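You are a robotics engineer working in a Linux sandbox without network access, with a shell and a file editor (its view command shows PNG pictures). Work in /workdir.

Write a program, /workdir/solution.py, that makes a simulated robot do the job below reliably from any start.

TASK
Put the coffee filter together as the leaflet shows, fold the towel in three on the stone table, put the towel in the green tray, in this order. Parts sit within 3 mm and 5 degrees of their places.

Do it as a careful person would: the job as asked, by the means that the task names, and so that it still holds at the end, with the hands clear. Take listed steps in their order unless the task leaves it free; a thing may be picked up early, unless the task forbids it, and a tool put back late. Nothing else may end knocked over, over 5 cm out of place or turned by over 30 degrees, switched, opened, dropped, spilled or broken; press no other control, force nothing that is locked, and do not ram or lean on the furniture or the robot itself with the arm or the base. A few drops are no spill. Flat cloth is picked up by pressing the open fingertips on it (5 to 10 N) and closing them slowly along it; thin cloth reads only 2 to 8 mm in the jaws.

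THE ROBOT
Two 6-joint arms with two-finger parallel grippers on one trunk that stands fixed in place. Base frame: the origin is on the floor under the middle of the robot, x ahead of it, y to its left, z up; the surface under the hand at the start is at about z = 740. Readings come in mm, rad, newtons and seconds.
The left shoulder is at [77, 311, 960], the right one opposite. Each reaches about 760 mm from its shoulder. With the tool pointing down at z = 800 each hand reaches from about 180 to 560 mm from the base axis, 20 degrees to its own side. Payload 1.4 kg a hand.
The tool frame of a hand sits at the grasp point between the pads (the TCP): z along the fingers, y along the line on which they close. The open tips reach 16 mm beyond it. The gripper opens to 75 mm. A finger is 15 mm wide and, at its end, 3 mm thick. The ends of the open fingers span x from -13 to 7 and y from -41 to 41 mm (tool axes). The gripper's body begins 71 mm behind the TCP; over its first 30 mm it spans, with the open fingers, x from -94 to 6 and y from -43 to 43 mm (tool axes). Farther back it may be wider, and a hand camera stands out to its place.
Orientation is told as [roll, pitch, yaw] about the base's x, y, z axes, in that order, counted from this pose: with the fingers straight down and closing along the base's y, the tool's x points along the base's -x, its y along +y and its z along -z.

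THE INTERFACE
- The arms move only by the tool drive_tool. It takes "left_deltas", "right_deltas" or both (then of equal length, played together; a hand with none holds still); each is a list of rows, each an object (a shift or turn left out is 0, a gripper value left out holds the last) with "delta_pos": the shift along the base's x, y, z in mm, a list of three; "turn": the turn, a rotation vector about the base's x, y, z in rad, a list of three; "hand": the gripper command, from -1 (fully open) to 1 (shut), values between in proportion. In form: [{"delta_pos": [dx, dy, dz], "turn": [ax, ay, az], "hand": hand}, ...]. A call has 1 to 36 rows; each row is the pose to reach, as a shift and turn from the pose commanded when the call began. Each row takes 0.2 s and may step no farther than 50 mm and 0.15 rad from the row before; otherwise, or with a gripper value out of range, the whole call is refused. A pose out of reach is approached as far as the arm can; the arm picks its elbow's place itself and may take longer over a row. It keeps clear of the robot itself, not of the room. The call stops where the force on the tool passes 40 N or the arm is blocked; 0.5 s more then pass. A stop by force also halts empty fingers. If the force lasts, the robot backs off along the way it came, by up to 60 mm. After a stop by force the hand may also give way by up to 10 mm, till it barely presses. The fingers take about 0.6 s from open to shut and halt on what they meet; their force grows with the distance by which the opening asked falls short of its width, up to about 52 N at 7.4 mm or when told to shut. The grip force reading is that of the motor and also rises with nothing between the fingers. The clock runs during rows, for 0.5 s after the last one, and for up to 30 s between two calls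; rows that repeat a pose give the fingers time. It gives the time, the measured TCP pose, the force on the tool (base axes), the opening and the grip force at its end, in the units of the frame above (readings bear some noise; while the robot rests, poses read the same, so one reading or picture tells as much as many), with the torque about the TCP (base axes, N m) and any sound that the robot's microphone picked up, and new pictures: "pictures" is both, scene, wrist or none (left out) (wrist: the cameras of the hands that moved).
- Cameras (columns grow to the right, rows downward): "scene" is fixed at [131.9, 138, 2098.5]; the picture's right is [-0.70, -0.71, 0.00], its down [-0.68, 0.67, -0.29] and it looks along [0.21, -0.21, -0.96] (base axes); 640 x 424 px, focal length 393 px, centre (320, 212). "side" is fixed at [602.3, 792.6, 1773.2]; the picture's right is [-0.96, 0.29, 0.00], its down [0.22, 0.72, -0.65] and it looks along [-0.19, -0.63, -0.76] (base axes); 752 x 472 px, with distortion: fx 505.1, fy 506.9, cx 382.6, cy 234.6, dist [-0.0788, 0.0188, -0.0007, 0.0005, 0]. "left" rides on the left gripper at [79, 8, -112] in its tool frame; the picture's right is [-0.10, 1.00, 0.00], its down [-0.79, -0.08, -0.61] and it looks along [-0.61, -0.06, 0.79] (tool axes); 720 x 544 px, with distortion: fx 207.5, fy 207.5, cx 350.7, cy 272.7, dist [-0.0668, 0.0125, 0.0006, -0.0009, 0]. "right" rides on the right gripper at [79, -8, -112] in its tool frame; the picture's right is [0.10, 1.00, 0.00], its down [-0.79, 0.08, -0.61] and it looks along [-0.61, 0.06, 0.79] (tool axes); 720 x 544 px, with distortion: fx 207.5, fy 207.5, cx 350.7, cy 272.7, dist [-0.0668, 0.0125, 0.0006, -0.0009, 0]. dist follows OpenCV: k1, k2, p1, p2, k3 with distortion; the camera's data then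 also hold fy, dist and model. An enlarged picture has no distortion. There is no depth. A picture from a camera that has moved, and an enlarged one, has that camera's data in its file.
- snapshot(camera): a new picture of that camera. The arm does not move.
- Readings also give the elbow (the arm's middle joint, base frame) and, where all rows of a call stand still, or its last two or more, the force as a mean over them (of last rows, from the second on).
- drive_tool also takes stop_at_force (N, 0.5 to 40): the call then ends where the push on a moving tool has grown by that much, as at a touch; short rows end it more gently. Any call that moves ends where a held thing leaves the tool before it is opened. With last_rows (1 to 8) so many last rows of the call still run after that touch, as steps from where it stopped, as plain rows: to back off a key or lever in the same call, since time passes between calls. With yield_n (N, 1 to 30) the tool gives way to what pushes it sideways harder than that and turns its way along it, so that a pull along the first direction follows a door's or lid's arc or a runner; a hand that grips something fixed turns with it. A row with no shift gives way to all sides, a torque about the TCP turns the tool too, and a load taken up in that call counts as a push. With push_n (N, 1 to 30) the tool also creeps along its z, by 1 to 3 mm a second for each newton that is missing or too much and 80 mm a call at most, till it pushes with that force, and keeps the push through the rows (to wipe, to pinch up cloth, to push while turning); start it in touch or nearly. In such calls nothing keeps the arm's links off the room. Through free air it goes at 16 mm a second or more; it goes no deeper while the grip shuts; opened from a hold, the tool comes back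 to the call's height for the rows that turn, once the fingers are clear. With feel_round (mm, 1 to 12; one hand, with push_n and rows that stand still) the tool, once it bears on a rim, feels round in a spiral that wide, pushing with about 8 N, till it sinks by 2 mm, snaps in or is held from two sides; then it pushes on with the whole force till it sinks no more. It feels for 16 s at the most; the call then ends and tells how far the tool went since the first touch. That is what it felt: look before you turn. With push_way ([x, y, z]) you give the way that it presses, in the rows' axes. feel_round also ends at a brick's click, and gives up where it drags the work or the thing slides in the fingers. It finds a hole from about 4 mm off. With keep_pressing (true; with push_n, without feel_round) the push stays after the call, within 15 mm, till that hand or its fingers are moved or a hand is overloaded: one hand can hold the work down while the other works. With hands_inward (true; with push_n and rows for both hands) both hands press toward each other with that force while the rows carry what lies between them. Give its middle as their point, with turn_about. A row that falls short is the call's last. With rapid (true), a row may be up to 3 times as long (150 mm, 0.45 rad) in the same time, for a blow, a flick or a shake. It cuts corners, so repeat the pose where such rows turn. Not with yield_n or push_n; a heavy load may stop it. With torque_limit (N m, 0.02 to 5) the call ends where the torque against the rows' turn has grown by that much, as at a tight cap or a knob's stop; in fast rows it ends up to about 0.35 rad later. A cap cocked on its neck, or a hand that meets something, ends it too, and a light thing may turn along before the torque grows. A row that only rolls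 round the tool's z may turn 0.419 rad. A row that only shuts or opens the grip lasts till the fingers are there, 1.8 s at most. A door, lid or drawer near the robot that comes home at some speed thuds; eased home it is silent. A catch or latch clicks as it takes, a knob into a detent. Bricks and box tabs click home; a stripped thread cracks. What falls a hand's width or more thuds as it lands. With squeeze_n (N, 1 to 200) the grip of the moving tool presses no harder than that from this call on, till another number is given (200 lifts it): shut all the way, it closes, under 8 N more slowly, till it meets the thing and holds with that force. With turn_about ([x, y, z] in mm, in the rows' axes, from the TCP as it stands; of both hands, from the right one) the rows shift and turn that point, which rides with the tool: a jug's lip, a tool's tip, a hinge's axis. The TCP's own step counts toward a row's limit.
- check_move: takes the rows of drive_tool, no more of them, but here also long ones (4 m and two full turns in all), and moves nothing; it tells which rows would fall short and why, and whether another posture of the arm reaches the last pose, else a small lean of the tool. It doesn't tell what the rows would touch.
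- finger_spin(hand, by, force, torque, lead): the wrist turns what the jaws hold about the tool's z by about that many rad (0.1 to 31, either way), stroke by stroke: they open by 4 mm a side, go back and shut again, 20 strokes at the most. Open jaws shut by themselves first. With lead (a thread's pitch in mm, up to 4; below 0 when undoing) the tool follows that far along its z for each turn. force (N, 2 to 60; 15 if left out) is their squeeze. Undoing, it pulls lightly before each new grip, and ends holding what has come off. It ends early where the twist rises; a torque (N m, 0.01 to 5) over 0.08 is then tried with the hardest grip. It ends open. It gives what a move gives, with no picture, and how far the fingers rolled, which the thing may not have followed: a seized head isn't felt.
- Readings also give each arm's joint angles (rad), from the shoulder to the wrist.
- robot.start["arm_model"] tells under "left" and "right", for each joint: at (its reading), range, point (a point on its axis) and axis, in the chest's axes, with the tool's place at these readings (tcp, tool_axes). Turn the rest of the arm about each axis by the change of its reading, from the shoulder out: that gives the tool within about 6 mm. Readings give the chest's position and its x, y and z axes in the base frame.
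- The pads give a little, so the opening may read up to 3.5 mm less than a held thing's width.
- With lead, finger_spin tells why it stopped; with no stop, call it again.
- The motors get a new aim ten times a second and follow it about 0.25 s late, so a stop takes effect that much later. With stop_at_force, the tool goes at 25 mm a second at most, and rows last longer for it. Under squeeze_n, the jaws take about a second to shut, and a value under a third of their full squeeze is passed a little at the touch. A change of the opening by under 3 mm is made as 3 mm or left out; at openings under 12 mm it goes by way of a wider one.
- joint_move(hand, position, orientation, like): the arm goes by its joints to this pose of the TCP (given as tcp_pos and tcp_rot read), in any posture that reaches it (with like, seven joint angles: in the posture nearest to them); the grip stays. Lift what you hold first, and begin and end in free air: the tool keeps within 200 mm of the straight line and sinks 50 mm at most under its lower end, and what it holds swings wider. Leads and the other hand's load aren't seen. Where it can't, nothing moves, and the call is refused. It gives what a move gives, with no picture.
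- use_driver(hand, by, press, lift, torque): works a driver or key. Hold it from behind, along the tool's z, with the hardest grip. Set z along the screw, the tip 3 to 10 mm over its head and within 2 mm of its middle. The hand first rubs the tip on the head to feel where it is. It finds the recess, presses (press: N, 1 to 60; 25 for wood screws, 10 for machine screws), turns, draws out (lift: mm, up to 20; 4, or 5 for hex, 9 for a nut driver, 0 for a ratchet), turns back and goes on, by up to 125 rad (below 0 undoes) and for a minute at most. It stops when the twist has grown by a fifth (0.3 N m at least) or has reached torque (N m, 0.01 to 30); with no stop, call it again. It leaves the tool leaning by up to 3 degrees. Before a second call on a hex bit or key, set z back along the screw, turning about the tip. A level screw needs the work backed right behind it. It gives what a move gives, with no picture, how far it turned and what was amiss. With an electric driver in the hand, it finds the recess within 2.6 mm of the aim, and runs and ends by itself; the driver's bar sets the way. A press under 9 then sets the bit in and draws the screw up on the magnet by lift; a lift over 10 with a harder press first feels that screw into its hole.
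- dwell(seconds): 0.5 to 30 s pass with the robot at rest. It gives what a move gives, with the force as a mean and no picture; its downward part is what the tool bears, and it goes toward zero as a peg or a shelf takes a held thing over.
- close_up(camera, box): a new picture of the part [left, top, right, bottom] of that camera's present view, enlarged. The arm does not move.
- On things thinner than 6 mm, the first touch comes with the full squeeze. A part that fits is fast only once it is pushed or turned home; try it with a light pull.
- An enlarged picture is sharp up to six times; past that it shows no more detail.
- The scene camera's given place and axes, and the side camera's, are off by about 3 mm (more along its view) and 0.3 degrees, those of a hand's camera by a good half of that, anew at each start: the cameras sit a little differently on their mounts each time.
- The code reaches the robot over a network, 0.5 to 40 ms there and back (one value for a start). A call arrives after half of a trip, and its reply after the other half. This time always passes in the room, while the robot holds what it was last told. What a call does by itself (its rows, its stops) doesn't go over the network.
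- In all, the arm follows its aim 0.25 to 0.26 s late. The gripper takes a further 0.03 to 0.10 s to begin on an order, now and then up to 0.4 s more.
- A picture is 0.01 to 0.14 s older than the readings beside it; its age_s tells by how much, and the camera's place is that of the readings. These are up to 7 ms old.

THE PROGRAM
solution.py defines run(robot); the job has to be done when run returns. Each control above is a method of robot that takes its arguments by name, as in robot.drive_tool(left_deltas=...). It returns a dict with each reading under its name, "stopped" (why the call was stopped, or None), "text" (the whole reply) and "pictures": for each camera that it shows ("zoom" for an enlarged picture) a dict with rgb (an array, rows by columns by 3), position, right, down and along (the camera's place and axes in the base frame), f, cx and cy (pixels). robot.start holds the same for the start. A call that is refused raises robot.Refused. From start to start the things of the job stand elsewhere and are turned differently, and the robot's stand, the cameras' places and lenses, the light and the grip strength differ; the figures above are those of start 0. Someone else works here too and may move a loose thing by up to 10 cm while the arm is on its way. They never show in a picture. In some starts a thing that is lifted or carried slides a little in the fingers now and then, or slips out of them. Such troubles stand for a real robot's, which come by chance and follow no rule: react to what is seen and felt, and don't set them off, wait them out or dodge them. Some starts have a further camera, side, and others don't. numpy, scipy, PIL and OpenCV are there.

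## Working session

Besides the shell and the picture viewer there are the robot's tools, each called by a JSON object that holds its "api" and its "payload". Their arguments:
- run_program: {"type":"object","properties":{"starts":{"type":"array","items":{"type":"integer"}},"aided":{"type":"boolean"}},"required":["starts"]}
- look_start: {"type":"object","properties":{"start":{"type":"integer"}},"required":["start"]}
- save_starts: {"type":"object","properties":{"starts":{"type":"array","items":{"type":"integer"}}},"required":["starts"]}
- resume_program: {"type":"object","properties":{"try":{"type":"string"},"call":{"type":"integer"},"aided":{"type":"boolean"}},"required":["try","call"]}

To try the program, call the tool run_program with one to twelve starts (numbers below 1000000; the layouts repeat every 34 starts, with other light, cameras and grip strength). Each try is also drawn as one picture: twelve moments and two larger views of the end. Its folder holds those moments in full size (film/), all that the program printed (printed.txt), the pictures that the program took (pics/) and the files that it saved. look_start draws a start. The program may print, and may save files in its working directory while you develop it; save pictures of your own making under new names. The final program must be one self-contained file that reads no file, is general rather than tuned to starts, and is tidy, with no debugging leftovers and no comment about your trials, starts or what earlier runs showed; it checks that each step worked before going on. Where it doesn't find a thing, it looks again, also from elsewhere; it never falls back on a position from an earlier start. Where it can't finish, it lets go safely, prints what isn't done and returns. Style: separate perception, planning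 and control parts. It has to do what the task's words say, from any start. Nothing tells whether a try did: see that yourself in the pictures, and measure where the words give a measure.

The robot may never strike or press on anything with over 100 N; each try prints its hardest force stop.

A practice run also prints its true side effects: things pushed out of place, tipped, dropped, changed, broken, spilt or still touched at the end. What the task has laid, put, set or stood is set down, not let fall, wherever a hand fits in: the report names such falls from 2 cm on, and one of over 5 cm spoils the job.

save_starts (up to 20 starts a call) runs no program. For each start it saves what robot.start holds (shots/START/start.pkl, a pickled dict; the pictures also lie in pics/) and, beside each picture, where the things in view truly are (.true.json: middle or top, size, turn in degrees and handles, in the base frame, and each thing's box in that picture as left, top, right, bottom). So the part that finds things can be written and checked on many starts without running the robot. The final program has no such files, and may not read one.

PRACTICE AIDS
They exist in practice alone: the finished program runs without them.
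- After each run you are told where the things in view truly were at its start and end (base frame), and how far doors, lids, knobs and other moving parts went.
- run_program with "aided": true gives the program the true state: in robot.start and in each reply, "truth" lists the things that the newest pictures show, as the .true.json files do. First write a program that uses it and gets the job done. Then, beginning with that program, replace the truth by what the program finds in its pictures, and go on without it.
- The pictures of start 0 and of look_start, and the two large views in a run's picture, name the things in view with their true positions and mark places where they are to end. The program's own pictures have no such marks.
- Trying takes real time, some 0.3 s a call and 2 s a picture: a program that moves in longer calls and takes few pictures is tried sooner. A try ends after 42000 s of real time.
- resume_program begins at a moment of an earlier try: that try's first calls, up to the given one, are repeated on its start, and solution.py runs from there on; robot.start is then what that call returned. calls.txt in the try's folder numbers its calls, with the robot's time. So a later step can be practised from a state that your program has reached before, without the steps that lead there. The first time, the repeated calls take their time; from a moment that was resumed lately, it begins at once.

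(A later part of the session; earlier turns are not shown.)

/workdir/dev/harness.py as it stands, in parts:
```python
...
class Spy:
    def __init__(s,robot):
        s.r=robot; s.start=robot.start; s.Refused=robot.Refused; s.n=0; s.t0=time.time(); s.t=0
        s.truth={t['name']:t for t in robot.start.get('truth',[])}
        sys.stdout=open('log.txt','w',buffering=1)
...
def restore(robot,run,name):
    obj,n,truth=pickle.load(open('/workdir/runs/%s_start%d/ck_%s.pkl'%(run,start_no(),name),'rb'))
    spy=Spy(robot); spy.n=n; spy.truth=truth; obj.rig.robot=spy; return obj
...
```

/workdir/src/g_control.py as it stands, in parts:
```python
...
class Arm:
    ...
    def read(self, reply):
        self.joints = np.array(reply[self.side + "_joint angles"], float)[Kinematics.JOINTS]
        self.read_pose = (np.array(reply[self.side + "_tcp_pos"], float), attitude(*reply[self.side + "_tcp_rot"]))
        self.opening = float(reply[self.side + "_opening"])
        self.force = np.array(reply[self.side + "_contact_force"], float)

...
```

View /workdir/dev/m.png

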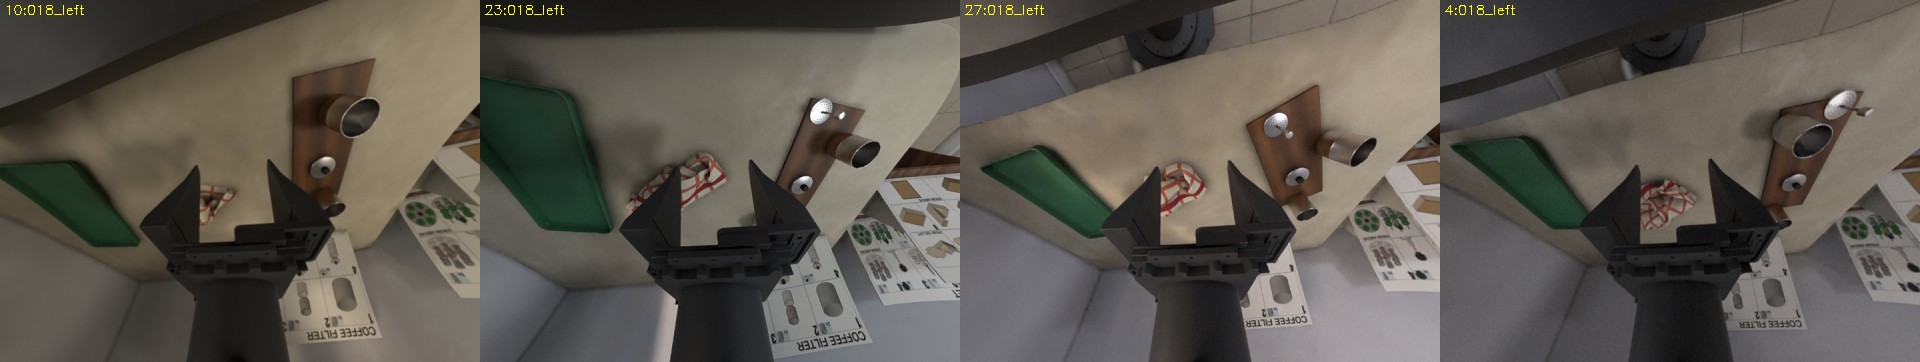

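```bash
cd /workdir; ls src dev runs; wc -l src/*.py dev/*.py
```

```text
dev:
S.py
cal0.py
cal1.py
cal10.pkl
cal2.py
cal23.pkl
cal27.pkl
cal3.py
cl0.py
common.py
e1.py
e2.py
e3.py
e4.py
e5.py
harness.py
lib0.py
lib1.py
lib1b.py
m.png
mk.sh
mont.py

runs:
003_start10
004_start10
005_start0
005_start1
005_start2
005_start4
006_start10
006_start23
006_start27
006_start4
007_start10
007_start23
007_start27
008_start10
008_start23
008_start27
008_start4

src:
a_head.py
b_geometry.py
d_room.py
g_control.py
h_job.py
   21 src/a_head.py
  236 src/b_geometry.py
  162 src/d_room.py
  238 src/g_control.py
   88 src/h_job.py
   20 dev/S.py
   62 dev/cal0.py
   30 dev/cal1.py
   16 dev/cal2.py
   37 dev/cal3.py
   13 dev/cl0.py
   23 dev/common.py
   20 dev/e1.py
   21 dev/e2.py
   29 dev/e3.py
   18 dev/e4.py
   14 dev/e5.py
   32 dev/harness.py
   52 dev/lib0.py
  118 dev/lib1.py
   40 dev/lib1b.py
   18 dev/mont.py
 1308 total
```

```bash
cd /workdir; cat src/a_head.py src/b_geometry.py src/d_room.py
```

```text
"""Assemble the coffee filter, fold the towel in three and lay it in the green tray.

Lengths are in mm, angles in rad, and places in the robot's base frame.
"""
import copy
import itertools

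import cv2
import numpy as np
from scipy import ndimage
from scipy.spatial.transform import Rotation

TABLE_Z = 740.0
BOARD_SIZE, BOARD_Z = (300.0, 130.0), TABLE_Z + 8
TRAY_SIZE, TRAY_RIM_Z, TRAY_FLOOR_Z = (340.0, 180.0), TABLE_Z + 22, TABLE_Z + 4
SIDES = ("left", "right")
UP = np.array([0.0, 0.0, 1.0])


class Failure(Exception):
    """A step could not be done."""


# ======================================================================== geometry

def unit(v):
    v = np.asarray(v, float)
    return v / max(np.linalg.norm(v), 1e-12)


def norm(v):
    return float(np.linalg.norm(v))


def rotation(vector):
    return cv2.Rodrigues(np.asarray(vector, float))[0]


def rotvec(matrix):
    return Rotation.from_matrix(matrix).as_rotvec()


def attitude(roll=0.0, pitch=0.0, yaw=0.0):
    """Tool axes (columns) for angles counted from the fingers-down pose."""
    return Rotation.from_euler("xyz", [roll, pitch, yaw]).as_matrix() @ np.diag([-1.0, 1.0, -1.0])


def heading(angle):
    return np.array([np.cos(angle), np.sin(angle)])


def angle_of(v):
    return float(np.arctan2(v[1], v[0]))


def wrap(angle, period=2 * np.pi):
    return (angle + period / 2) % period - period / 2


def left_of(v):
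    return np.array([-v[1], v[0]])


def at(xy, z):
    return np.array([xy[0], xy[1], z], float)


def fit(errors, x, mean, spread, scale, rounds=5):
    """Robust least squares: errors far beyond scale count little; x keeps near mean within spread."""
    x, spread = np.array(x, float), np.asarray(spread, float)
    for _ in range(rounds):
        e = errors(x)
        jacobian = np.array([(errors(x + step) - e) / 1e-4 for step in 1e-4 * np.diag(spread)])
        weighted = jacobian / (scale ** 2 + e * e)
        x -= spread * np.linalg.solve(weighted @ jacobian.T + np.eye(len(x)), weighted @ e + (x - mean) / spread)
    return x


class Rect:
    """A rectangle on the table: middle, direction of the long side, length and width."""

    def __init__(self, middle, angle, length, width):
        self.middle, self.angle = np.array(middle, float), float(angle)
        self.length, self.width = float(length), float(width)
        self.along, self.across = heading(angle), left_of(heading(angle))

    def point(self, along, across):
        return self.middle + along * self.along + across * self.across

    def local(self, xy):
        return (np.asarray(xy)[..., :2] - self.middle) @ np.c_[self.along, self.across]

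    def distance(self, xy):
        """Signed distance from the outline, negative inside."""
        d = np.abs(self.local(xy)) - [self.length / 2, self.width / 2]
        return np.linalg.norm(np.maximum(d, 0), axis=-1) + np.minimum(d.max(axis=-1), 0)

    def corners(self):
        return np.array([self.point(a * self.length / 2, b * self.width / 2)
                         for a, b in ((-1, -1), (1, -1), (1, 1), (-1, 1))])


class View:
    """A picture with its camera. Pixel (0, 0) is the middle of the first pixel."""

    def __init__(self, picture):
        self.rgb = np.asarray(picture["rgb"])
        self.position = np.array(picture["position"], float)
        self.axes = Rotation.from_matrix(
            np.array([picture["right"], picture["down"], picture["along"]], float)).as_matrix()
        self.focal = np.array([picture["f"], picture.get("fy", picture["f"])], float)
        self.centre = np.array([picture["cx"], picture["cy"]], float) - 0.5
        self.dist = None if picture.get("dist") is None else np.array(picture["dist"], float)
        self.size = np.array(self.rgb.shape[1::-1])

    def moved(self, turn, shift):
        """The same picture with the camera carried along by x -> turn x + shift."""
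        other = copy.copy(self)
        other.position, other.axes = turn @ self.position + shift, self.axes @ turn.T
        return other

    def project(self, points):
        q = (np.asarray(points, float) - self.position) @ self.axes.T
        xy = q[..., :2] / np.maximum(q[..., 2:], 1e-3)
        if self.dist is not None:
            k1, k2, p1, p2, k3 = self.dist
            x, y = xy[..., 0], xy[..., 1]
            r2 = np.minimum(x * x + y * y, 9.0)
            k = 1 + r2 * (k1 + r2 * (k2 + r2 * k3))
            xy = np.stack([x * k + 2 * p1 * x * y + p2 * (r2 + 2 * x * x),
                           y * k + p1 * (r2 + 2 * y * y) + 2 * p2 * x * y], -1)
        return xy * self.focal + self.centre

    def sees(self, points, margin=0):
        u = self.project(points)
        ahead = (np.asarray(points, float) - self.position) @ self.axes[2] > 1
        return ahead & np.all((u >= margin) & (u <= self.size - 1 - margin), axis=-1)

    def rays(self, pixels):
        xy = (np.asarray(pixels, float) - self.centre) / self.focal
        if self.dist is not None:
            xy = cv2.undistortPointsIter(xy.reshape(-1, 1, 2), np.eye(3), self.dist, None, None,
                                         (cv2.TERM_CRITERIA_COUNT, 20, 0)).reshape(xy.shape)
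        d = np.concatenate([xy, np.ones_like(xy[..., :1])], -1) @ self.axes
        return d / np.linalg.norm(d, axis=-1, keepdims=True)

    def on_level(self, pixels, z):
        d = self.rays(pixels)
        return self.position + d * ((z - self.position[2]) / d[..., 2:])


def sample(image, pixels):
    """Bilinear values of an image at pixel positions given as an array of rows by columns by 2."""
    u = np.asarray(pixels, np.float32)
    return cv2.remap(image, u[..., 0], u[..., 1], cv2.INTER_LINEAR)


class Grid:
    """A map of a level patch of the room: rows run along x, columns along y."""

    def __init__(self, middle, half, step):
        self.step, self.count = step, int(2 * half / step) + 1
        self.origin = np.asarray(middle[:2], float) - half

    def world(self, cells):
        return self.origin + np.asarray(cells, float)[..., ::-1] * self.step

    def cells(self, xy):
        return ((np.asarray(xy, float)[..., :2] - self.origin) / self.step)[..., ::-1]

    def points(self):
        return self.world(np.stack(np.meshgrid(*[np.arange(self.count)] * 2), -1))

    def pixels(self, view, z):
        xy = self.points()
        points = np.concatenate([xy, np.full_like(xy[..., :1], z)], -1)
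        return np.where(view.sees(points)[..., None], view.project(points), -9)


class Kinematics:
    """One arm's six working joints, from the model that the robot gives."""

    JOINTS = [0, 1, 3, 4, 5, 6]

    def __init__(self, model, chest_position, chest_axes):
        origin, axes = np.array(chest_position, float), np.array(chest_axes, float)
        self.zero = np.array(model["at"], float)[self.JOINTS]
        self.limits = np.array(model["range"], float)[self.JOINTS]
        self.points = np.array(model["point"], float)[self.JOINTS] @ axes + origin
        self.axes = np.array([unit(a) for a in np.array(model["axis"], float)[self.JOINTS] @ axes])
        self.tcp = np.array(model["tcp"], float) @ axes + origin
        self.tool = Rotation.from_matrix((np.array(model["tool_axes"], float) @ axes).T).as_matrix()
        self.base = self.points[0, :2]

    def chain(self, q):
        """Tool position and axes, and a point on and the direction of each joint's axis."""
        turn, shift, points, axes = np.eye(3), np.zeros(3), [], []
        for point, axis, angle in zip(self.points, self.axes, q - self.zero):
            points.append(turn @ point + shift)
            axes.append(turn @ axis)
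            step = rotation(axis * angle)
            shift, turn = turn @ (point - step @ point) + shift, turn @ step
        return turn @ self.tcp + shift, turn @ self.tool, np.array(points), np.array(axes)

    def forward(self, q):
        return self.chain(q)[:2]

    def bearing(self, xy):
        return angle_of(np.asarray(xy)[:2] - self.base)

    def inverse(self, position, axes, guess=None):
        """Joint angles (elbow up, not limited) for a tool pose, or None out of reach."""
        if guess is None:
            swing = self.bearing(position) * np.sign(self.axes[0, 2])
            roll = wrap(angle_of(left_of(-axes[:2, 1])) - self.bearing(position))
            guess = [swing, 0.8, 1.2, 1.0, np.pi / 2, roll * np.sign(self.axes[5] @ -self.tool[:, 2])]
        q = np.array(guess, float)
        for _ in range(30):
            p, turn, points, joint_axes = self.chain(q)
            error = np.r_[(position - p) / 200, cv2.Rodrigues(axes @ turn.T)[0].ravel()]
            if error @ error < 1e-8:
                return q
            jacobian = np.r_[np.cross(joint_axes, p - points).T / 200, joint_axes.T]
            step = np.linalg.solve(jacobian.T @ jacobian + 1e-4 * np.eye(6), jacobian.T @ error)
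            q += step * min(1.0, 0.5 / np.abs(step).max())
        return None


class ArmErrors:
    """How an arm's true joint angles differ from those read: offsets, play and sag."""

    PLAY = np.radians([0.1, 0.1, 0.05, 0.12, 0.22, 0.2])
    COMPLIANCE = np.radians([0.0, 0.1, 0.05, 0.6, 0.6, 0.0]) / 100
    MEAN = np.r_[np.zeros(6), 1.0, 1.0]
    SPREAD = np.r_[np.radians([1.2, 1.2, 1.2, 3.5, 2.5, 4.0]), 0.7, 1.0]

    def __init__(self, kinematics, values=MEAN):
        self.kinematics, self.values = kinematics, np.array(values)

    def shift(self, q, lean):
        """True minus read angles; lean is the way (-1 to 1) that each motor last pulled."""
        position, axes, points, joint_axes = self.kinematics.chain(q)
        arms = position + axes @ [-35, 0, -95] - points
        moment = arms[:, 0] * joint_axes[:, 1] - arms[:, 1] * joint_axes[:, 0] - [0, 350, 220, 0, 0, 0]
        return self.values[:6] - self.values[6] * self.PLAY * lean + self.values[7] * self.COMPLIANCE * moment

    def correct(self, view, q, lean):
        """A hand camera's view, moved from where it was read to where it truly is."""
        p0, r0 = self.kinematics.forward(q)
        p1, r1 = self.kinematics.forward(q + self.shift(q, lean))
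        return view.moved(r1 @ r0.T, p1 - r1 @ r0.T @ p0)


def correct_scene(view, error):
    """The scene camera's view, shifted by error[:3] and turned by error[3:]."""
    turn = rotation(error[3:])
    return view.moved(turn, view.position + error[:3] - turn @ view.position)


# ======================================================================== perception: the room

def soft(x):
    """0 below -0.5, 1 above 0.5 and a ramp between."""
    return np.clip(x + 0.5, 0, 1)


def disc(radius):
    return cv2.getStructuringElement(cv2.MORPH_ELLIPSE, (2 * int(radius) + 1,) * 2)


def blobs(mask):
    """The connected parts of a mask, the largest first."""
    count, labels, stats, _ = cv2.connectedComponentsWithStats(mask.astype(np.uint8))
    return [labels == i for i in sorted(range(1, count), key=lambda i: -stats[i, cv2.CC_STAT_AREA])[:12]]


def table_colour(view):
    """The colour of the bare table in a picture: that of the brighter half of the work area."""
    grid = Grid((430, -100), 260, 12)
    pixels = grid.pixels(view, TABLE_Z)
    colours = sample(cv2.GaussianBlur(view.rgb, (0, 0), 1.5), pixels)[pixels[..., 0] >= 0].astype(float) + 1
    if len(colours) < 20:
        colours = view.rgb[::8, ::8].reshape(-1, 3).astype(float) + 1
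    return np.median(colours[colours[:, 1] >= np.median(colours[:, 1])], axis=0)


class Colours:
    """What each pixel looks like, judged against the table's colour."""

    def __init__(self, view, table=None, blur=0.8):
        table = table_colour(view) if table is None else table
        self.relative = cv2.GaussianBlur(view.rgb.astype(np.float32), (0, 0), blur) / table.astype(np.float32)
        log = np.log(self.relative + 0.03)
        self.red, self.blue, self.light = log[..., 0] - log[..., 1], log[..., 2] - log[..., 1], log[..., 1]
        self.table = (soft((0.10 - abs(self.red)) / 0.08) * soft((0.13 - abs(self.blue)) / 0.08)
                      * soft((self.light + 0.8) / 0.3))
        self.tray = soft((-self.red - 0.25) / 0.4)
        self.board = soft((self.red - 0.12) / 0.16) * soft((-self.light - 0.15) / 0.3)


SLABS = {"tray": (TRAY_SIZE, TRAY_RIM_Z, 25.0), "board": (BOARD_SIZE, BOARD_Z, 8.0)}


def slab_outline(name, place, eye):
    """Points on the straight edges that bound the tray or the board as seen from eye.

    Gives them in the slab's own frame, with the edges' outward normals.
    """
    (length, width), top, corner = SLABS[name]
    eye = Rect(place[:2], place[2], length, width).local(eye)
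    points, normals = [], []
    for normal, reach, span in (((1, 0), length, width), ((-1, 0), length, width),
                                ((0, 1), width, length), ((0, -1), width, length)):
        normal = np.array(normal, float)
        z = TABLE_Z + 0.5 if eye @ normal > reach / 2 else top - 0.5
        for s in np.arange(corner - span / 2, span / 2 - corner, 8.0):
            points.append(at(normal * reach / 2 + left_of(normal) * s, z))
            normals.append(at(normal, 0))
    return np.array(points), np.array(normals)


def placed(points, place):
    return points @ rotation([0, 0, place[2]]).T + at(place, 0)


def match_outline(view, colours, name, place, search):
    """Where a slab's edges show near their expected places: own points, pixels, pixel normals."""
    own, normals = slab_outline(name, place, view.position)
    points = placed(own, place)
    seen = view.sees(points, 6) & (abs(np.linalg.norm(view.project(points) - view.centre, axis=1))
                                   < 1.7 * view.focal[0])
    own, normals, points = own[seen], normals[seen], points[seen]
    if not len(own):
        return own, np.zeros((0, 2)), np.zeros((0, 2))
    pixels = view.project(points)
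    along = view.project(placed(own + np.cross(UP, normals), place)) - pixels
    across = np.c_[-along[:, 1], along[:, 0]] / np.linalg.norm(along, axis=1, keepdims=True)
    across *= np.sign(np.sum((view.project(placed(own + normals, place)) - pixels) * across, 1))[:, None]
    span, offsets = 10, np.arange(-search - 5, search + 5.1, 0.5)
    lines = pixels[:, None] + across[:, None] * offsets[None, :, None]
    slab = np.cumsum(sample(getattr(colours, name), lines), 1) / span
    table = np.cumsum(sample(colours.table, lines), 1) / span
    score = ((2 * slab[:, span:-span] - slab[:, :-2 * span] - slab[:, 2 * span:])
             * (table[:, 2 * span:] - table[:, span:-span] > 0.25))
    good, best = score.max(1) > 0.4, score.argmax(1) + span
    tint = sample(colours.relative[..., 0] - colours.relative[..., 1], lines) * (1 if name == "board" else -1)
    near = best[:, None] + np.arange(-5, 6)
    drop = np.maximum(-np.take_along_axis(np.diff(tint, axis=1), near, 1), 0) ** 2 + 1e-9
    shift = np.sum(drop * (offsets[near] + 0.25), 1) / drop.sum(1)
    return own[good], (pixels + across * shift[:, None])[good], across[good]


def outline_error(view, place, match):
    own, pixels, across = match
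    return np.sum((view.project(placed(own, place)) - pixels) * across, 1)


def find_slab(view, name):
    """The place (x, y, direction) of the tray or the board in a picture from above, or None."""
    (length, width), top, _ = SLABS[name]
    colours, grid = Colours(view), Grid((430, -100), 560, 5)
    pixels = grid.pixels(view, top)
    slab, table = sample(getattr(colours, name), pixels), sample(colours.table, pixels)
    reach = int(length / 2 + 50) // grid.step
    local = np.stack(np.meshgrid(*[np.arange(-reach, reach + 1)] * 2), -1)[..., ::-1] * grid.step
    best, place = 0.0, None
    for angle in np.radians(np.arange(-90, 90, 4)):
        distance = Rect((0, 0), angle, length, width).distance(local)
        inside, around = (distance < 0).astype(np.float32), ((distance > 4) & (distance < 30)).astype(np.float32)
        score = (cv2.filter2D(slab - 0.5 * table, -1, inside / inside.sum(), borderType=cv2.BORDER_CONSTANT)
                 + cv2.filter2D(0.5 * table - slab, -1, around / around.sum(), borderType=cv2.BORDER_CONSTANT))
        _, value, _, cell = cv2.minMaxLoc(score)
        if value > best:
            best, place = value, np.r_[grid.world(cell), angle]
    if best < 0.45:
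        return None
    for search in (8, 4, 3):
        match = match_outline(view, colours, name, place, search)
        if len(match[0]) < 20:
            return None
        place = fit(lambda x: outline_error(view, x, match), place, place, [10, 10, 0.1], 1.0)
    return place


def calibrate(kinematics, scene_views, hand_shots, places):
    """Both arms' errors and the scene camera's error, from views of the tray and the board.

    hand_shots are (view, side, joint readings, lean); places are the slabs' rough places.
    Also gives the slabs' places and the misfit of each camera's edge points.
    """
    names = list(places)
    cameras = ["scene"] * len(scene_views) + [side for _, side, _, _ in hand_shots]
    colours = [Colours(view) for view in scene_views + [shot[0] for shot in hand_shots]]
    mean = np.r_[ArmErrors.MEAN, ArmErrors.MEAN, np.zeros(9), np.concatenate([places[name] for name in names])]
    spread = np.r_[ArmErrors.SPREAD, ArmErrors.SPREAD, 3, 3, 5, [0.005] * 3, [0.5] * 3, [30, 30, 0.1] * len(names)]

    def unpack(x):
        arms = {side: ArmErrors(kinematics[side], x[8 * i:8 * i + 8]) for i, side in enumerate(SIDES)}
        views = ([correct_scene(view, x[16:22]) for view in scene_views]
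                 + [arms[side].correct(view, q, lean) for view, side, q, lean in hand_shots])
        return arms, views, dict(zip(names, x[25:].reshape(-1, 3)))

    def errors(x):
        _, views, slabs = unpack(x)
        edge_bias = dict(zip(SIDES + ("scene",), x[22:25]))
        return [np.concatenate([outline_error(view, slabs[name], match[name]) for name in names]) - edge_bias[camera]
                for view, match, camera in zip(views, matches, cameras)]

    x = mean
    for search, scale in ((40, 16.0), (25, 8.0), (12, 4.0), (6, 2.5), (4, 2.0)):
        _, views, slabs = unpack(x)
        matches = [{name: match_outline(view, tint, name, slabs[name], 5 if camera == "scene" else search)
                    for name in names} for view, tint, camera in zip(views, colours, cameras)]
        weights = [3.0 if camera == "scene" else 1.0 for camera in cameras]
        x = fit(lambda x: np.concatenate([w * e for w, e in zip(weights, errors(x))]), x, mean, spread / 2, scale, 3)
    misfit = {camera: np.abs(np.concatenate([e for e, c in zip(errors(x), cameras) if c == camera]))
              for camera in set(cameras)}
    arms, _, slabs = unpack(x)
    return arms, x[16:22], slabs, misfit
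```

```bash
cd /workdir; cat src/g_control.py src/h_job.py; cat dev/S.py dev/harness.py dev/cl0.py dev/e5.py dev/mk.sh
```

```text
# ======================================================================== control

FULL_OPENING = 75.0
FINGERTIP = np.array([-3.0, 0.0, 16.0])


class Arm:
    """One arm: its readings, its true pose and an estimate of the pose last commanded."""

    FRICTION = np.array([0.0015, 0.005, 0.003, 0.013, 0.011, 0.013])

    def __init__(self, side, start):
        self.side, self.sign = side, 1.0 if side == "left" else -1.0
        self.kinematics = Kinematics(start["arm_model"][side], start["chest position"], start["chest axes"])
        self.errors = ArmErrors(self.kinematics)
        self.lean, self.lead, self.unsure = np.zeros(6), np.zeros(6), True
        self.read(start)
        self.aim = self.pose

    def read(self, reply):
        self.joints = np.array(reply[self.side + "_joint angles"], float)[Kinematics.JOINTS]
        self.read_pose = (np.array(reply[self.side + "_tcp_pos"], float), attitude(*reply[self.side + "_tcp_rot"]))
        self.opening = float(reply[self.side + "_opening"])
        self.force = np.array(reply[self.side + "_contact_force"], float)

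    @property
    def pose(self):
        return self.kinematics.forward(self.joints + self.errors.shift(self.joints, self.lean))

    def joints_for(self, position, axes, margin=0.04, guess=None):
        """The readings at which the tool truly has this pose, or None."""
        q = self.kinematics.inverse(position, axes, guess)
        if q is None:
            return None
        q = q - self.errors.shift(q, np.zeros(6))
        limits = self.kinematics.limits
        inside = np.all(q > limits[:, 0] + margin) and np.all(q < limits[:, 1] - margin)
        return q if inside and q[2] < 2.75 - 4 * margin else None

    def commands(self, path, reversal):
        """Joint commands along a path, each led by the friction that the joint will meet."""
        q, lean, lead, plan = self.joints, self.lean, self.lead, []
        for position, axes, _ in path:
            goal = self.joints_for(position, axes, -0.03, q)
            if goal is None:
                raise Failure(f"the {self.side} hand cannot reach {np.round(position).tolist()}")
            new_lean = np.clip(lean + (goal - q) / (0.001 + 0.15 * self.FRICTION), -1, 1)
            lead = lead + reversal * (new_lean - lean) * self.FRICTION
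            q, lean = goal, new_lean
            plan.append((goal + lead + self.errors.values[6] * ArmErrors.PLAY * lean, lean))
        return plan

    def arrived(self, command, lean, moved, plain):
        """Update the friction estimate after a call that ended at this command."""
        expected = lean * self.FRICTION
        surprise = command - self.joints - expected
        odd = not plain or np.any(abs(surprise) > 0.02 + self.FRICTION)
        self.lean = lean
        self.lead = expected if odd or self.unsure else expected + np.where(moved, 0.5, 1.0) * surprise
        self.unsure = odd


def line(start, position=None, axes=None, opening=None, step=40.0, count=None):
    """Waypoints (position, axes, opening) on the straight way from start."""
    position = start[0] if position is None else np.asarray(position, float)
    turn = np.zeros(3) if axes is None else rotvec(axes @ start[1].T)
    count = count or int(max(1, np.ceil(norm(position - start[0]) / step), np.ceil(norm(turn) / 0.12)))
    return [(start[0] + (position - start[0]) * i / count, rotation(turn * i / count) @ start[1], opening)
            for i in range(1, count + 1)]


def through(start, poses, step=40.0):
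    """Waypoints from start through poses given as (position, axes) or (position, axes, opening)."""
    path = []
    for pose in poses:
        path += line(path[-1] if path else start, *pose, step=step)
    return path


def stretched(path, count):
    """The same path in count waypoints."""
    poses = []
    for u in np.linspace(0, len(path) - 1, count + 1)[1:]:
        (p0, r0, _), (p1, r1, opening) = path[int(u)], path[int(np.ceil(u))]
        poses.append((p0 + (p1 - p0) * (u % 1), rotation(rotvec(r1 @ r0.T) * (u % 1)) @ r0, opening))
    return poses


class Rig:
    """The robot's arms and cameras, in true poses."""

    def __init__(self, robot):
        self.robot = robot
        self.arms = {side: Arm(side, robot.start) for side in SIDES}
        self.scene_error = np.zeros(6)
        self.lenses = {name: View(robot.start["pictures"][name]) for name in SIDES + ("scene",)}
        for side, arm in self.arms.items():
            position, axes = arm.read_pose
            self.lenses[side] = self.lenses[side].moved(axes.T, -axes.T @ position)
        self.stopped = None

    def take(self, reply):
        for arm in self.arms.values():
            arm.read(reply)
        self.stopped = reply["stopped"]

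    @staticmethod
    def rows(arm, commands, openings):
        p0, r0 = arm.kinematics.forward(arm.joints + arm.lead)
        rows = []
        for command, opening in zip(commands, openings):
            position, axes = arm.kinematics.forward(command)
            rows.append({"delta_pos": (position - p0).tolist(), "turn": rotvec(axes @ r0.T).tolist()})
            if opening is not None:
                rows[-1]["hand"] = float(np.clip(1 - 2 * opening / FULL_OPENING, -1, 1))
        return rows

    def schedule(self, paths, reversal):
        """For each arm (command, lean, opening) per row, with steps that are too long divided."""
        count = max(len(path) for path in paths.values())
        plans, parts = {}, np.ones(count, int)
        for side, path in paths.items():
            arm = self.arms[side]
            path = path + path[-1:] * (count - len(path))
            plans[side] = [(arm.joints + arm.lead, arm.lean, None)] + [
                (command, lean, point[2]) for (command, lean), point in zip(arm.commands(path, reversal), path)]
            poses = [arm.kinematics.forward(entry[0]) for entry in plans[side]]
            for i, ((p0, r0), (p1, r1)) in enumerate(zip(poses, poses[1:])):
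                size = max(norm(p1 - p0) / 49, norm(rotvec(r1 @ r0.T)) / 0.147)
                parts[i] = max(parts[i], 1 if size < 1 else np.ceil(1.2 * size))
        return {side: [(a[0] + (b[0] - a[0]) * (k + 1) / n, b[1], b[2])
                       for a, b, n in zip(plan, plan[1:], parts) for k in range(n)] for side, plan in plans.items()}

    def play(self, paths, reversal=1.0, **options):
        """Move the hands along their paths together; tells whether they got to the ends."""
        plans = self.schedule(paths, reversal)
        count, whole = len(next(iter(plans.values()))), True
        size = int(np.ceil(count / np.ceil(count / 36)))
        for first in range(0, count, size):
            chunks = {side: plan[first:first + size] for side, plan in plans.items()}
            before = {side: self.arms[side].joints for side in chunks}
            rows = {side + "_deltas": self.rows(self.arms[side], [c[0] for c in chunk], [c[2] for c in chunk])
                    for side, chunk in chunks.items()}
            self.take(self.robot.drive_tool(**rows, **options))
            for side, chunk in chunks.items():
                arm = self.arms[side]
                gaps = [norm(entry[0] - arm.joints) for entry in chunk]
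                short = bool(self.stopped) or norm(arm.kinematics.forward(chunk[-1][0])[0] - arm.read_pose[0]) > 25
                command, lean, _ = chunk[int(np.argmin(gaps))] if short else chunk[-1]
                arm.arrived(command, lean, abs(arm.joints - before[side]) > 0.003, not short)
                whole &= not short
            if not whole:
                break
        for side, path in paths.items():
            self.arms[side].aim = path[-1][:2] if whole else self.arms[side].pose
        return whole

    def move(self, side, position=None, axes=None, opening=None, step=40.0, **options):
        return self.play({side: line(self.arms[side].aim, position, axes, opening, step)}, **options)

    def move_all(self, poses, step=40.0, **options):
        """Take several hands through their poses, in step with each other from pose to pose."""
        paths = {side: [] for side in poses}
        for goals in zip(*poses.values()):
            starts = {side: paths[side][-1] if paths[side] else self.arms[side].aim for side in poses}
            count = max(len(line(starts[side], *goal, step=step)) for side, goal in zip(poses, goals))
            for side, goal in zip(poses, goals):
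                paths[side] += line(starts[side], *goal, count=count)
        return self.play(paths, **options)

    def settle(self, poses, tolerance=1.5, tries=3):
        """Work off what friction has left between the hands and their poses."""
        for _ in range(tries):
            paths = {}
            for side, (position, axes) in poses.items():
                p, r = self.arms[side].pose
                if norm(p - position) > tolerance or norm(rotvec(r @ axes.T)) > 0.012 * tolerance:
                    self.arms[side].unsure = True
                    self.arms[side].lead = self.arms[side].lean * Arm.FRICTION
                    paths[side] = line((p, r), position, axes, step=15.0)
            if not paths:
                break
            self.play(paths, reversal=0.75)

    def stand(self, openings, **options):
        """Work the fingers through these openings (None holds) with no step of the arms."""
        rows = {side + "_deltas": [{} if w is None else {"hand": float(np.clip(1 - 2 * w / FULL_OPENING, -1, 1))}
                                   for w in widths] for side, widths in openings.items()}
        self.take(self.robot.drive_tool(**rows, **options))
        if "push_n" in options:
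            for side in openings:
                arm = self.arms[side]
                arm.aim, arm.unsure = arm.pose, True

    def is_clear(self, side, poses):
        """Whether the robot itself finds this way through poses free and in reach."""
        arm = self.arms[side]
        commands = [arm.joints_for(pose[0], pose[1], 0.0) for pose in poses]
        if any(command is None for command in commands):
            return False
        reply = self.robot.check_move(**{side + "_deltas": self.rows(arm, commands, [None] * len(commands))})
        return "short" not in reply["text"]

    def true_view(self, camera, view):
        if camera == "scene":
            return correct_scene(view, self.scene_error)
        arm = self.arms[camera]
        return arm.errors.correct(view, arm.joints, arm.lean)

    def lens(self, camera):
        """A camera as it now truly stands, without a new picture."""
        if camera == "scene":
            return self.true_view(camera, self.lenses[camera])
        position, axes = self.arms[camera].read_pose
        return self.true_view(camera, self.lenses[camera].moved(axes, position))

    def raw_picture(self, camera):
        return View(self.robot.snapshot(camera=camera)["pictures"][camera])

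    def picture(self, camera):
        return self.true_view(camera, self.raw_picture(camera))

    def close_up(self, camera, points):
        """An enlarged picture that holds these points, as far as the camera sees them."""
        lens = self.lens(camera)
        pixels = np.clip(lens.project(points), 0, lens.size)
        low, high = pixels.min(0), pixels.max(0)
        half = lens.size * np.clip(np.max((high - low) / lens.size), 1 / 6, 0.95) / 2
        middle = np.clip((low + high) / 2, half, lens.size - half)
        box = [int(round(v)) for v in np.r_[middle - half, middle + half]]
        return self.true_view(camera, View(self.robot.close_up(camera=camera, box=box)["pictures"]["zoom"]))


def around(point, radius):
    """Points that bound a ball."""
    return np.asarray(point, float) + radius * np.r_[np.eye(3), -np.eye(3)]


# ======================================================================== the job: common steps

SAFE_Z = 890.0


def leaning_out(arm, position, yaw=None, least=0.0, most=1.5, margin=0.08):
    """The most upright tool axes with this yaw that reach a position, or None."""
    yaw = arm.kinematics.bearing(position) if yaw is None else yaw
    for tilt in np.arange(least, most + 1e-6, 0.05):
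        axes = attitude(0.0, -tilt, yaw)
        if arm.joints_for(position, axes, margin) is not None:
            return axes
    return None


class Bench:
    """The rig and what is known of the table."""

    def __init__(self, rig):
        self.rig = rig
        self.slabs = {}

    def slab(self, name):
        return Rect(self.slabs[name][:2], self.slabs[name][2], *SLABS[name][0])

    def rest_pose(self, side):
        arm = self.rig.arms[side]
        return at(arm.kinematics.base + [115, 30 * arm.sign], 1030), attitude(0.0, -0.35, 0.0)

    def way_up(self, side):
        """A pose straight above the hand, clear of all that stands on the table."""
        arm = self.rig.arms[side]
        position, axes = arm.aim
        top = np.array([max(position[0], 270.0), position[1], max(position[2], SAFE_Z)])
        if position[2] >= SAFE_Z:
            return position, axes
        while arm.joints_for(top, axes) is None:
            tilted = leaning_out(arm, top, angle_of(left_of(-axes[:2, 1])))
            if tilted is not None:
                return top, tilted
            top[:2] += 15 * unit(arm.kinematics.base - top[:2])
        return top, axes

    def park(self, sides=SIDES):
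        """Draw the hands back over the platform, out of the scene camera's view of the table."""
        sides = [side for side in sides if norm(self.rig.arms[side].aim[0] - self.rest_pose(side)[0]) > 20]
        if sides:
            self.rig.move_all({side: [self.way_up(side), self.rest_pose(side)] for side in sides}, step=46.0)

    def survey_poses(self, side):
        """Varied hand poses from which the camera sees the tray and the board."""
        arm = self.rig.arms[side]
        middle = np.mean([place[:2] for place in self.slabs.values()], axis=0)
        bearing = np.clip(arm.kinematics.bearing(middle), -0.85, 0.85)
        poses = []
        for swing, reach, z, tilt, turn in ((0.0, 290, 960, 0.05, 0.35), (-0.45, 330, 885, 0.0, -0.3),
                                            (-0.4, 420, 900, 0.0, 0.6), (-0.15, 510, 930, 0.4, 0.9),
                                            (0.1, 490, 940, 0.35, -0.1), (0.15, 400, 885, -0.1, -0.4),
                                            (0.1, 340, 900, 0.0, 0.8)):
            direction = bearing - arm.sign * swing
            position = at(arm.kinematics.base + reach * heading(direction), z)
            position[0] = max(position[0], 280.0)
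            axes = leaning_out(arm, position, direction + arm.sign * turn, tilt, margin=0.2)
            if axes is not None:
                poses.append((position, axes))
        return poses

    def calibrate(self):
        """Find the tray and the board, and with them the errors of the arms and the scene camera."""
        rig = self.rig
        self.park()
        scene = rig.raw_picture("scene")
        self.slabs = {name: find_slab(scene, name) for name in SLABS}
        shots = []
        for side in SIDES:
            arm = rig.arms[side]
            for pose in self.survey_poses(side):
                rig.move(side, *pose, step=46.0)
                shots.append((rig.raw_picture(side), side, arm.joints, arm.lean))
            self.park([side])
        errors, rig.scene_error, self.slabs, misfit = calibrate(
            {side: arm.kinematics for side, arm in rig.arms.items()}, [scene], shots, self.slabs)
        for side, arm in rig.arms.items():
            arm.errors = errors[side]
            arm.aim = arm.pose
        return misfit, scene, shots
# loads the current src modules into one namespace:  from S import *
import glob as _g, json, os, pickle, sys, time, glob
for _f in sorted(_g.glob('/workdir/src/*.py')): exec(compile(open(_f).read(),_f,'exec'),globals())
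np.set_printoptions(precision=2,suppress=True,linewidth=170)
def truth(s):
    th={}
    for f in glob.glob(f'/workdir/shots/{s%34}/pics/*.true.json'):
        for t in json.load(open(f))['things']: th[t['name']]=t
    return th
def start(s): return pickle.load(open(f'/workdir/shots/{s}/start.pkl','rb'))
def loadv(f):
    f=f[:-4] if f.endswith('.png') else f
    j=f+'.json' if os.path.exists(f+'.json') else os.path.join(os.path.dirname(f),'000_'+f.split('_')[-1]+'.json')
    c=json.load(open(j)); c['rgb']=cv2.imread(f+'.png')[:,:,::-1].copy(); return View(c)
def save_montage(ims,cols,W=None,f='/workdir/dev/m.png'):
    if W: ims=[cv2.resize(i,(W,int(i.shape[0]*W/i.shape[1])),interpolation=cv2.INTER_AREA) for i in ims]
    ims=[np.dstack([i]*3) if i.ndim==2 else i for i in ims]
    H=max(i.shape[0] for i in ims); W=max(i.shape[1] for i in ims)
    ims=[np.pad(i,((0,H-i.shape[0]),(0,W-i.shape[1]),(0,0))) for i in ims]; ims+=[ims[0]*0]*(-len(ims)%cols)
    cv2.imwrite(f,np.vstack([np.hstack(ims[i:i+cols]) for i in range(0,len(ims),cols)])[:,:,::-1])


# ---- development harness
import os, sys, time, pickle
np.set_printoptions(precision=1,suppress=True,linewidth=170)
def start_no(): return int(os.getcwd().split('_start')[1].split('_')[0])
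class Spy:
    def __init__(s,robot):
        s.r=robot; s.start=robot.start; s.Refused=robot.Refused; s.n=0; s.t0=time.time(); s.t=0
        s.truth={t['name']:t for t in robot.start.get('truth',[])}
        sys.stdout=open('log.txt','w',buffering=1)
    def __getattr__(s,name):
        if name.startswith('__'): raise AttributeError(name)
        def call(**kw):
            r=getattr(s.r,name)(**kw); s.n+=1; s.last=r; s.t=r.get('time_s',s.t)
            for t in r.get('truth',[]): s.truth[t['name']]=t
            notes=[l for l in r.get('text','').split('\n') if not l.startswith(('time_s','left_','right_','chest','left joints allow','right joints allow','taken','every row')) and 'of its own' not in l and l.strip()]
            if name=='drive_tool':
                print('#%d t=%.0f/%.0f'%(s.n,s.t,time.time()-s.t0),*['%s[%d] %s F%s op %s'%(h[0],len(kw[h+'_deltas']),r[h+'_tcp_pos'],r[h+'_contact_force'],r[h+'_opening']) for h in SIDES if h+'_deltas' in kw],{k:v for k,v in kw.items() if 'deltas' not in k} or '',*[n[:220] for n in notes])
            elif notes: print('#%d'%s.n,name,*[n[:220] for n in notes])
            return r
        return call
def checkpoint(obj,rig,name):
    spy=rig.robot; rig.stand({'left':[None]}); rig.robot=None
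    pickle.dump((obj,spy.n,spy.truth),open('ck_%s.pkl'%name,'wb')); rig.robot=spy; print('CHECKPOINT',name,spy.n)
def restore(robot,run,name):
    obj,n,truth=pickle.load(open('/workdir/runs/%s_start%d/ck_%s.pkl'%(run,start_no(),name),'rb'))
    spy=Spy(robot); spy.n=n; spy.truth=truth; obj.rig.robot=spy; return obj
def side_view(spy,P,rad):
    if not hasattr(Spy,'sv'): Spy.sv=View(spy.start['pictures']['side'] if 'side' in spy.start.get('pictures',{}) else spy.snapshot(camera='side')['pictures']['side'])
    v=Spy.sv; u=v.project(np.array(P,float)); h=v.size*np.clip(2*rad*v.focal[0]/norm(v.position-P)/v.size[1],1/6,.95)/2; u=np.clip(u,h,v.size-h)
    spy.close_up(camera='side',box=[int(a) for a in np.r_[u-h,u+h]])
def look(B,rad=230):
    spy=B.rig.robot; z=B.rig.close_up('scene',around(spy.truth['towel']['centre'],rad)); t=spy.truth['towel']
    print('LOOK #%d'%spy.n,t['own_corners'],t['lies_open'],t['top_z'],{k:v for k,v in t.items() if k not in('name','centre','corners','own_corners','lies_open','top_z','box')} or ''); return np.array(t['own_corners']),np.array(t['centre'])
def pinch(B,spec,width=40,push=6,n=8,squeeze=None,pic=True):
    rig=B.rig; up={}; dn={}
    for h,(xy,yaw) in spec.items():
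        arm=rig.arms[h]; R=leaning_out(arm,at(xy,757),yaw,most=0.75); yaw=angle_of(left_of(-R[:2,1]))
        a=at(xy,870)-R@FINGERTIP; up[h]=[(a,leaning_out(arm,a,yaw),width),(at(xy,800)-R@FINGERTIP,R)]; dn[h]=(at(xy,748)-R@FINGERTIP,R)
    rig.move_all(up); rig.move_all({h:[dn[h]] for h in dn},step=15); rig.settle(dn,2.5,1)
    print('  above',*[(rig.arms[h].pose[0]-dn[h][0],np.degrees(rotvec(rig.arms[h].pose[1]@dn[h][1].T))) for h in dn])
    kw={} if squeeze is None else {'squeeze_n':squeeze}
    rig.stand({h:[width]*3+list(np.linspace(width,0,n))+[0] for h in spec},push_n=push,**kw,**({'pictures':'wrist'} if pic else {}))
    print('  tips',*[rig.arms[h].pose[0]+rig.arms[h].pose[1]@FINGERTIP-at(spec[h][0],740) for h in dn])
def run(robot):
    spy=Spy(robot); rig=Rig(spy); B=Bench(rig); s=start_no()
    mis,scene,shots=B.calibrate(); pickle.dump((scene,shots,spy.truth),open('cal.pkl','wb'))
    print('CAL',{k:(len(v),round(float(np.median(v)),2)) for k,v in mis.items()},*[np.r_[np.degrees(a.errors.values[:6]),a.errors.values[6:]] for a in rig.arms.values()],B.slabs['tray'][:2]-spy.truth['green tray']['centre'][:2],B.slabs['board'][:2]-spy.truth['coffee filter board']['centre'][:2])
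    checkpoint(B,rig,'cal')
    C,m=look(B); yc=spy.truth['stone table']['top'][1]+10
    h='left'; arm=rig.arms[h]
    pinch(B,{h:(C[3,:2]+unit((m-C[3])[:2])*20,None)},width=40,squeeze=15)
    rig.move(h,arm.aim[0]+[0,0,80])
    p=np.array([430,yc,1170]); rig.move(h,p,leaning_out(arm,p)); 
    for yaw in (0.0,-0.8,-1.6):
        R=leaning_out(arm,p,yaw,margin=.05)
        if R is not None: rig.move(h,p,R); rig.stand({h:[None]*3}); side_view(spy,p-[0,0,200],240); print(spy.truth['towel']['own_corners'])
    checkpoint(B,rig,'hang')
#!/bin/bash
# usage: mk.sh [dev files...] -> solution.py = src/*.py + dev files
cd /workdir/dev; cat ../src/*.py "$@" > /workdir/solution.py; python3 -m py_compile /workdir/solution.py
```

```bash
cd /workdir; python3 - <<'E'
s=open('dev/harness.py').read()
s=s.replace("class Spy:\n    def __init__(s,robot):\n","def _register():\n    import types\n    m=types.ModuleType(__name__); m.__dict__.update(globals()); sys.modules[__name__]=m\nclass Spy:\n    def __init__(s,robot):\n        _register()\n")
s=s.replace("def restore(robot,run,name):\n","def restore(robot,run,name):\n    _register()\n")
open('dev/harness.py','w').write(s)
s=open('dev/S.py').read()
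s+="sys.modules['<run_path>']=sys.modules[__name__]\n"
open('dev/S.py','w').write(s)
E
dev/mk.sh harness.py cl0.py e5.py; echo ok
```

```text
ok
```

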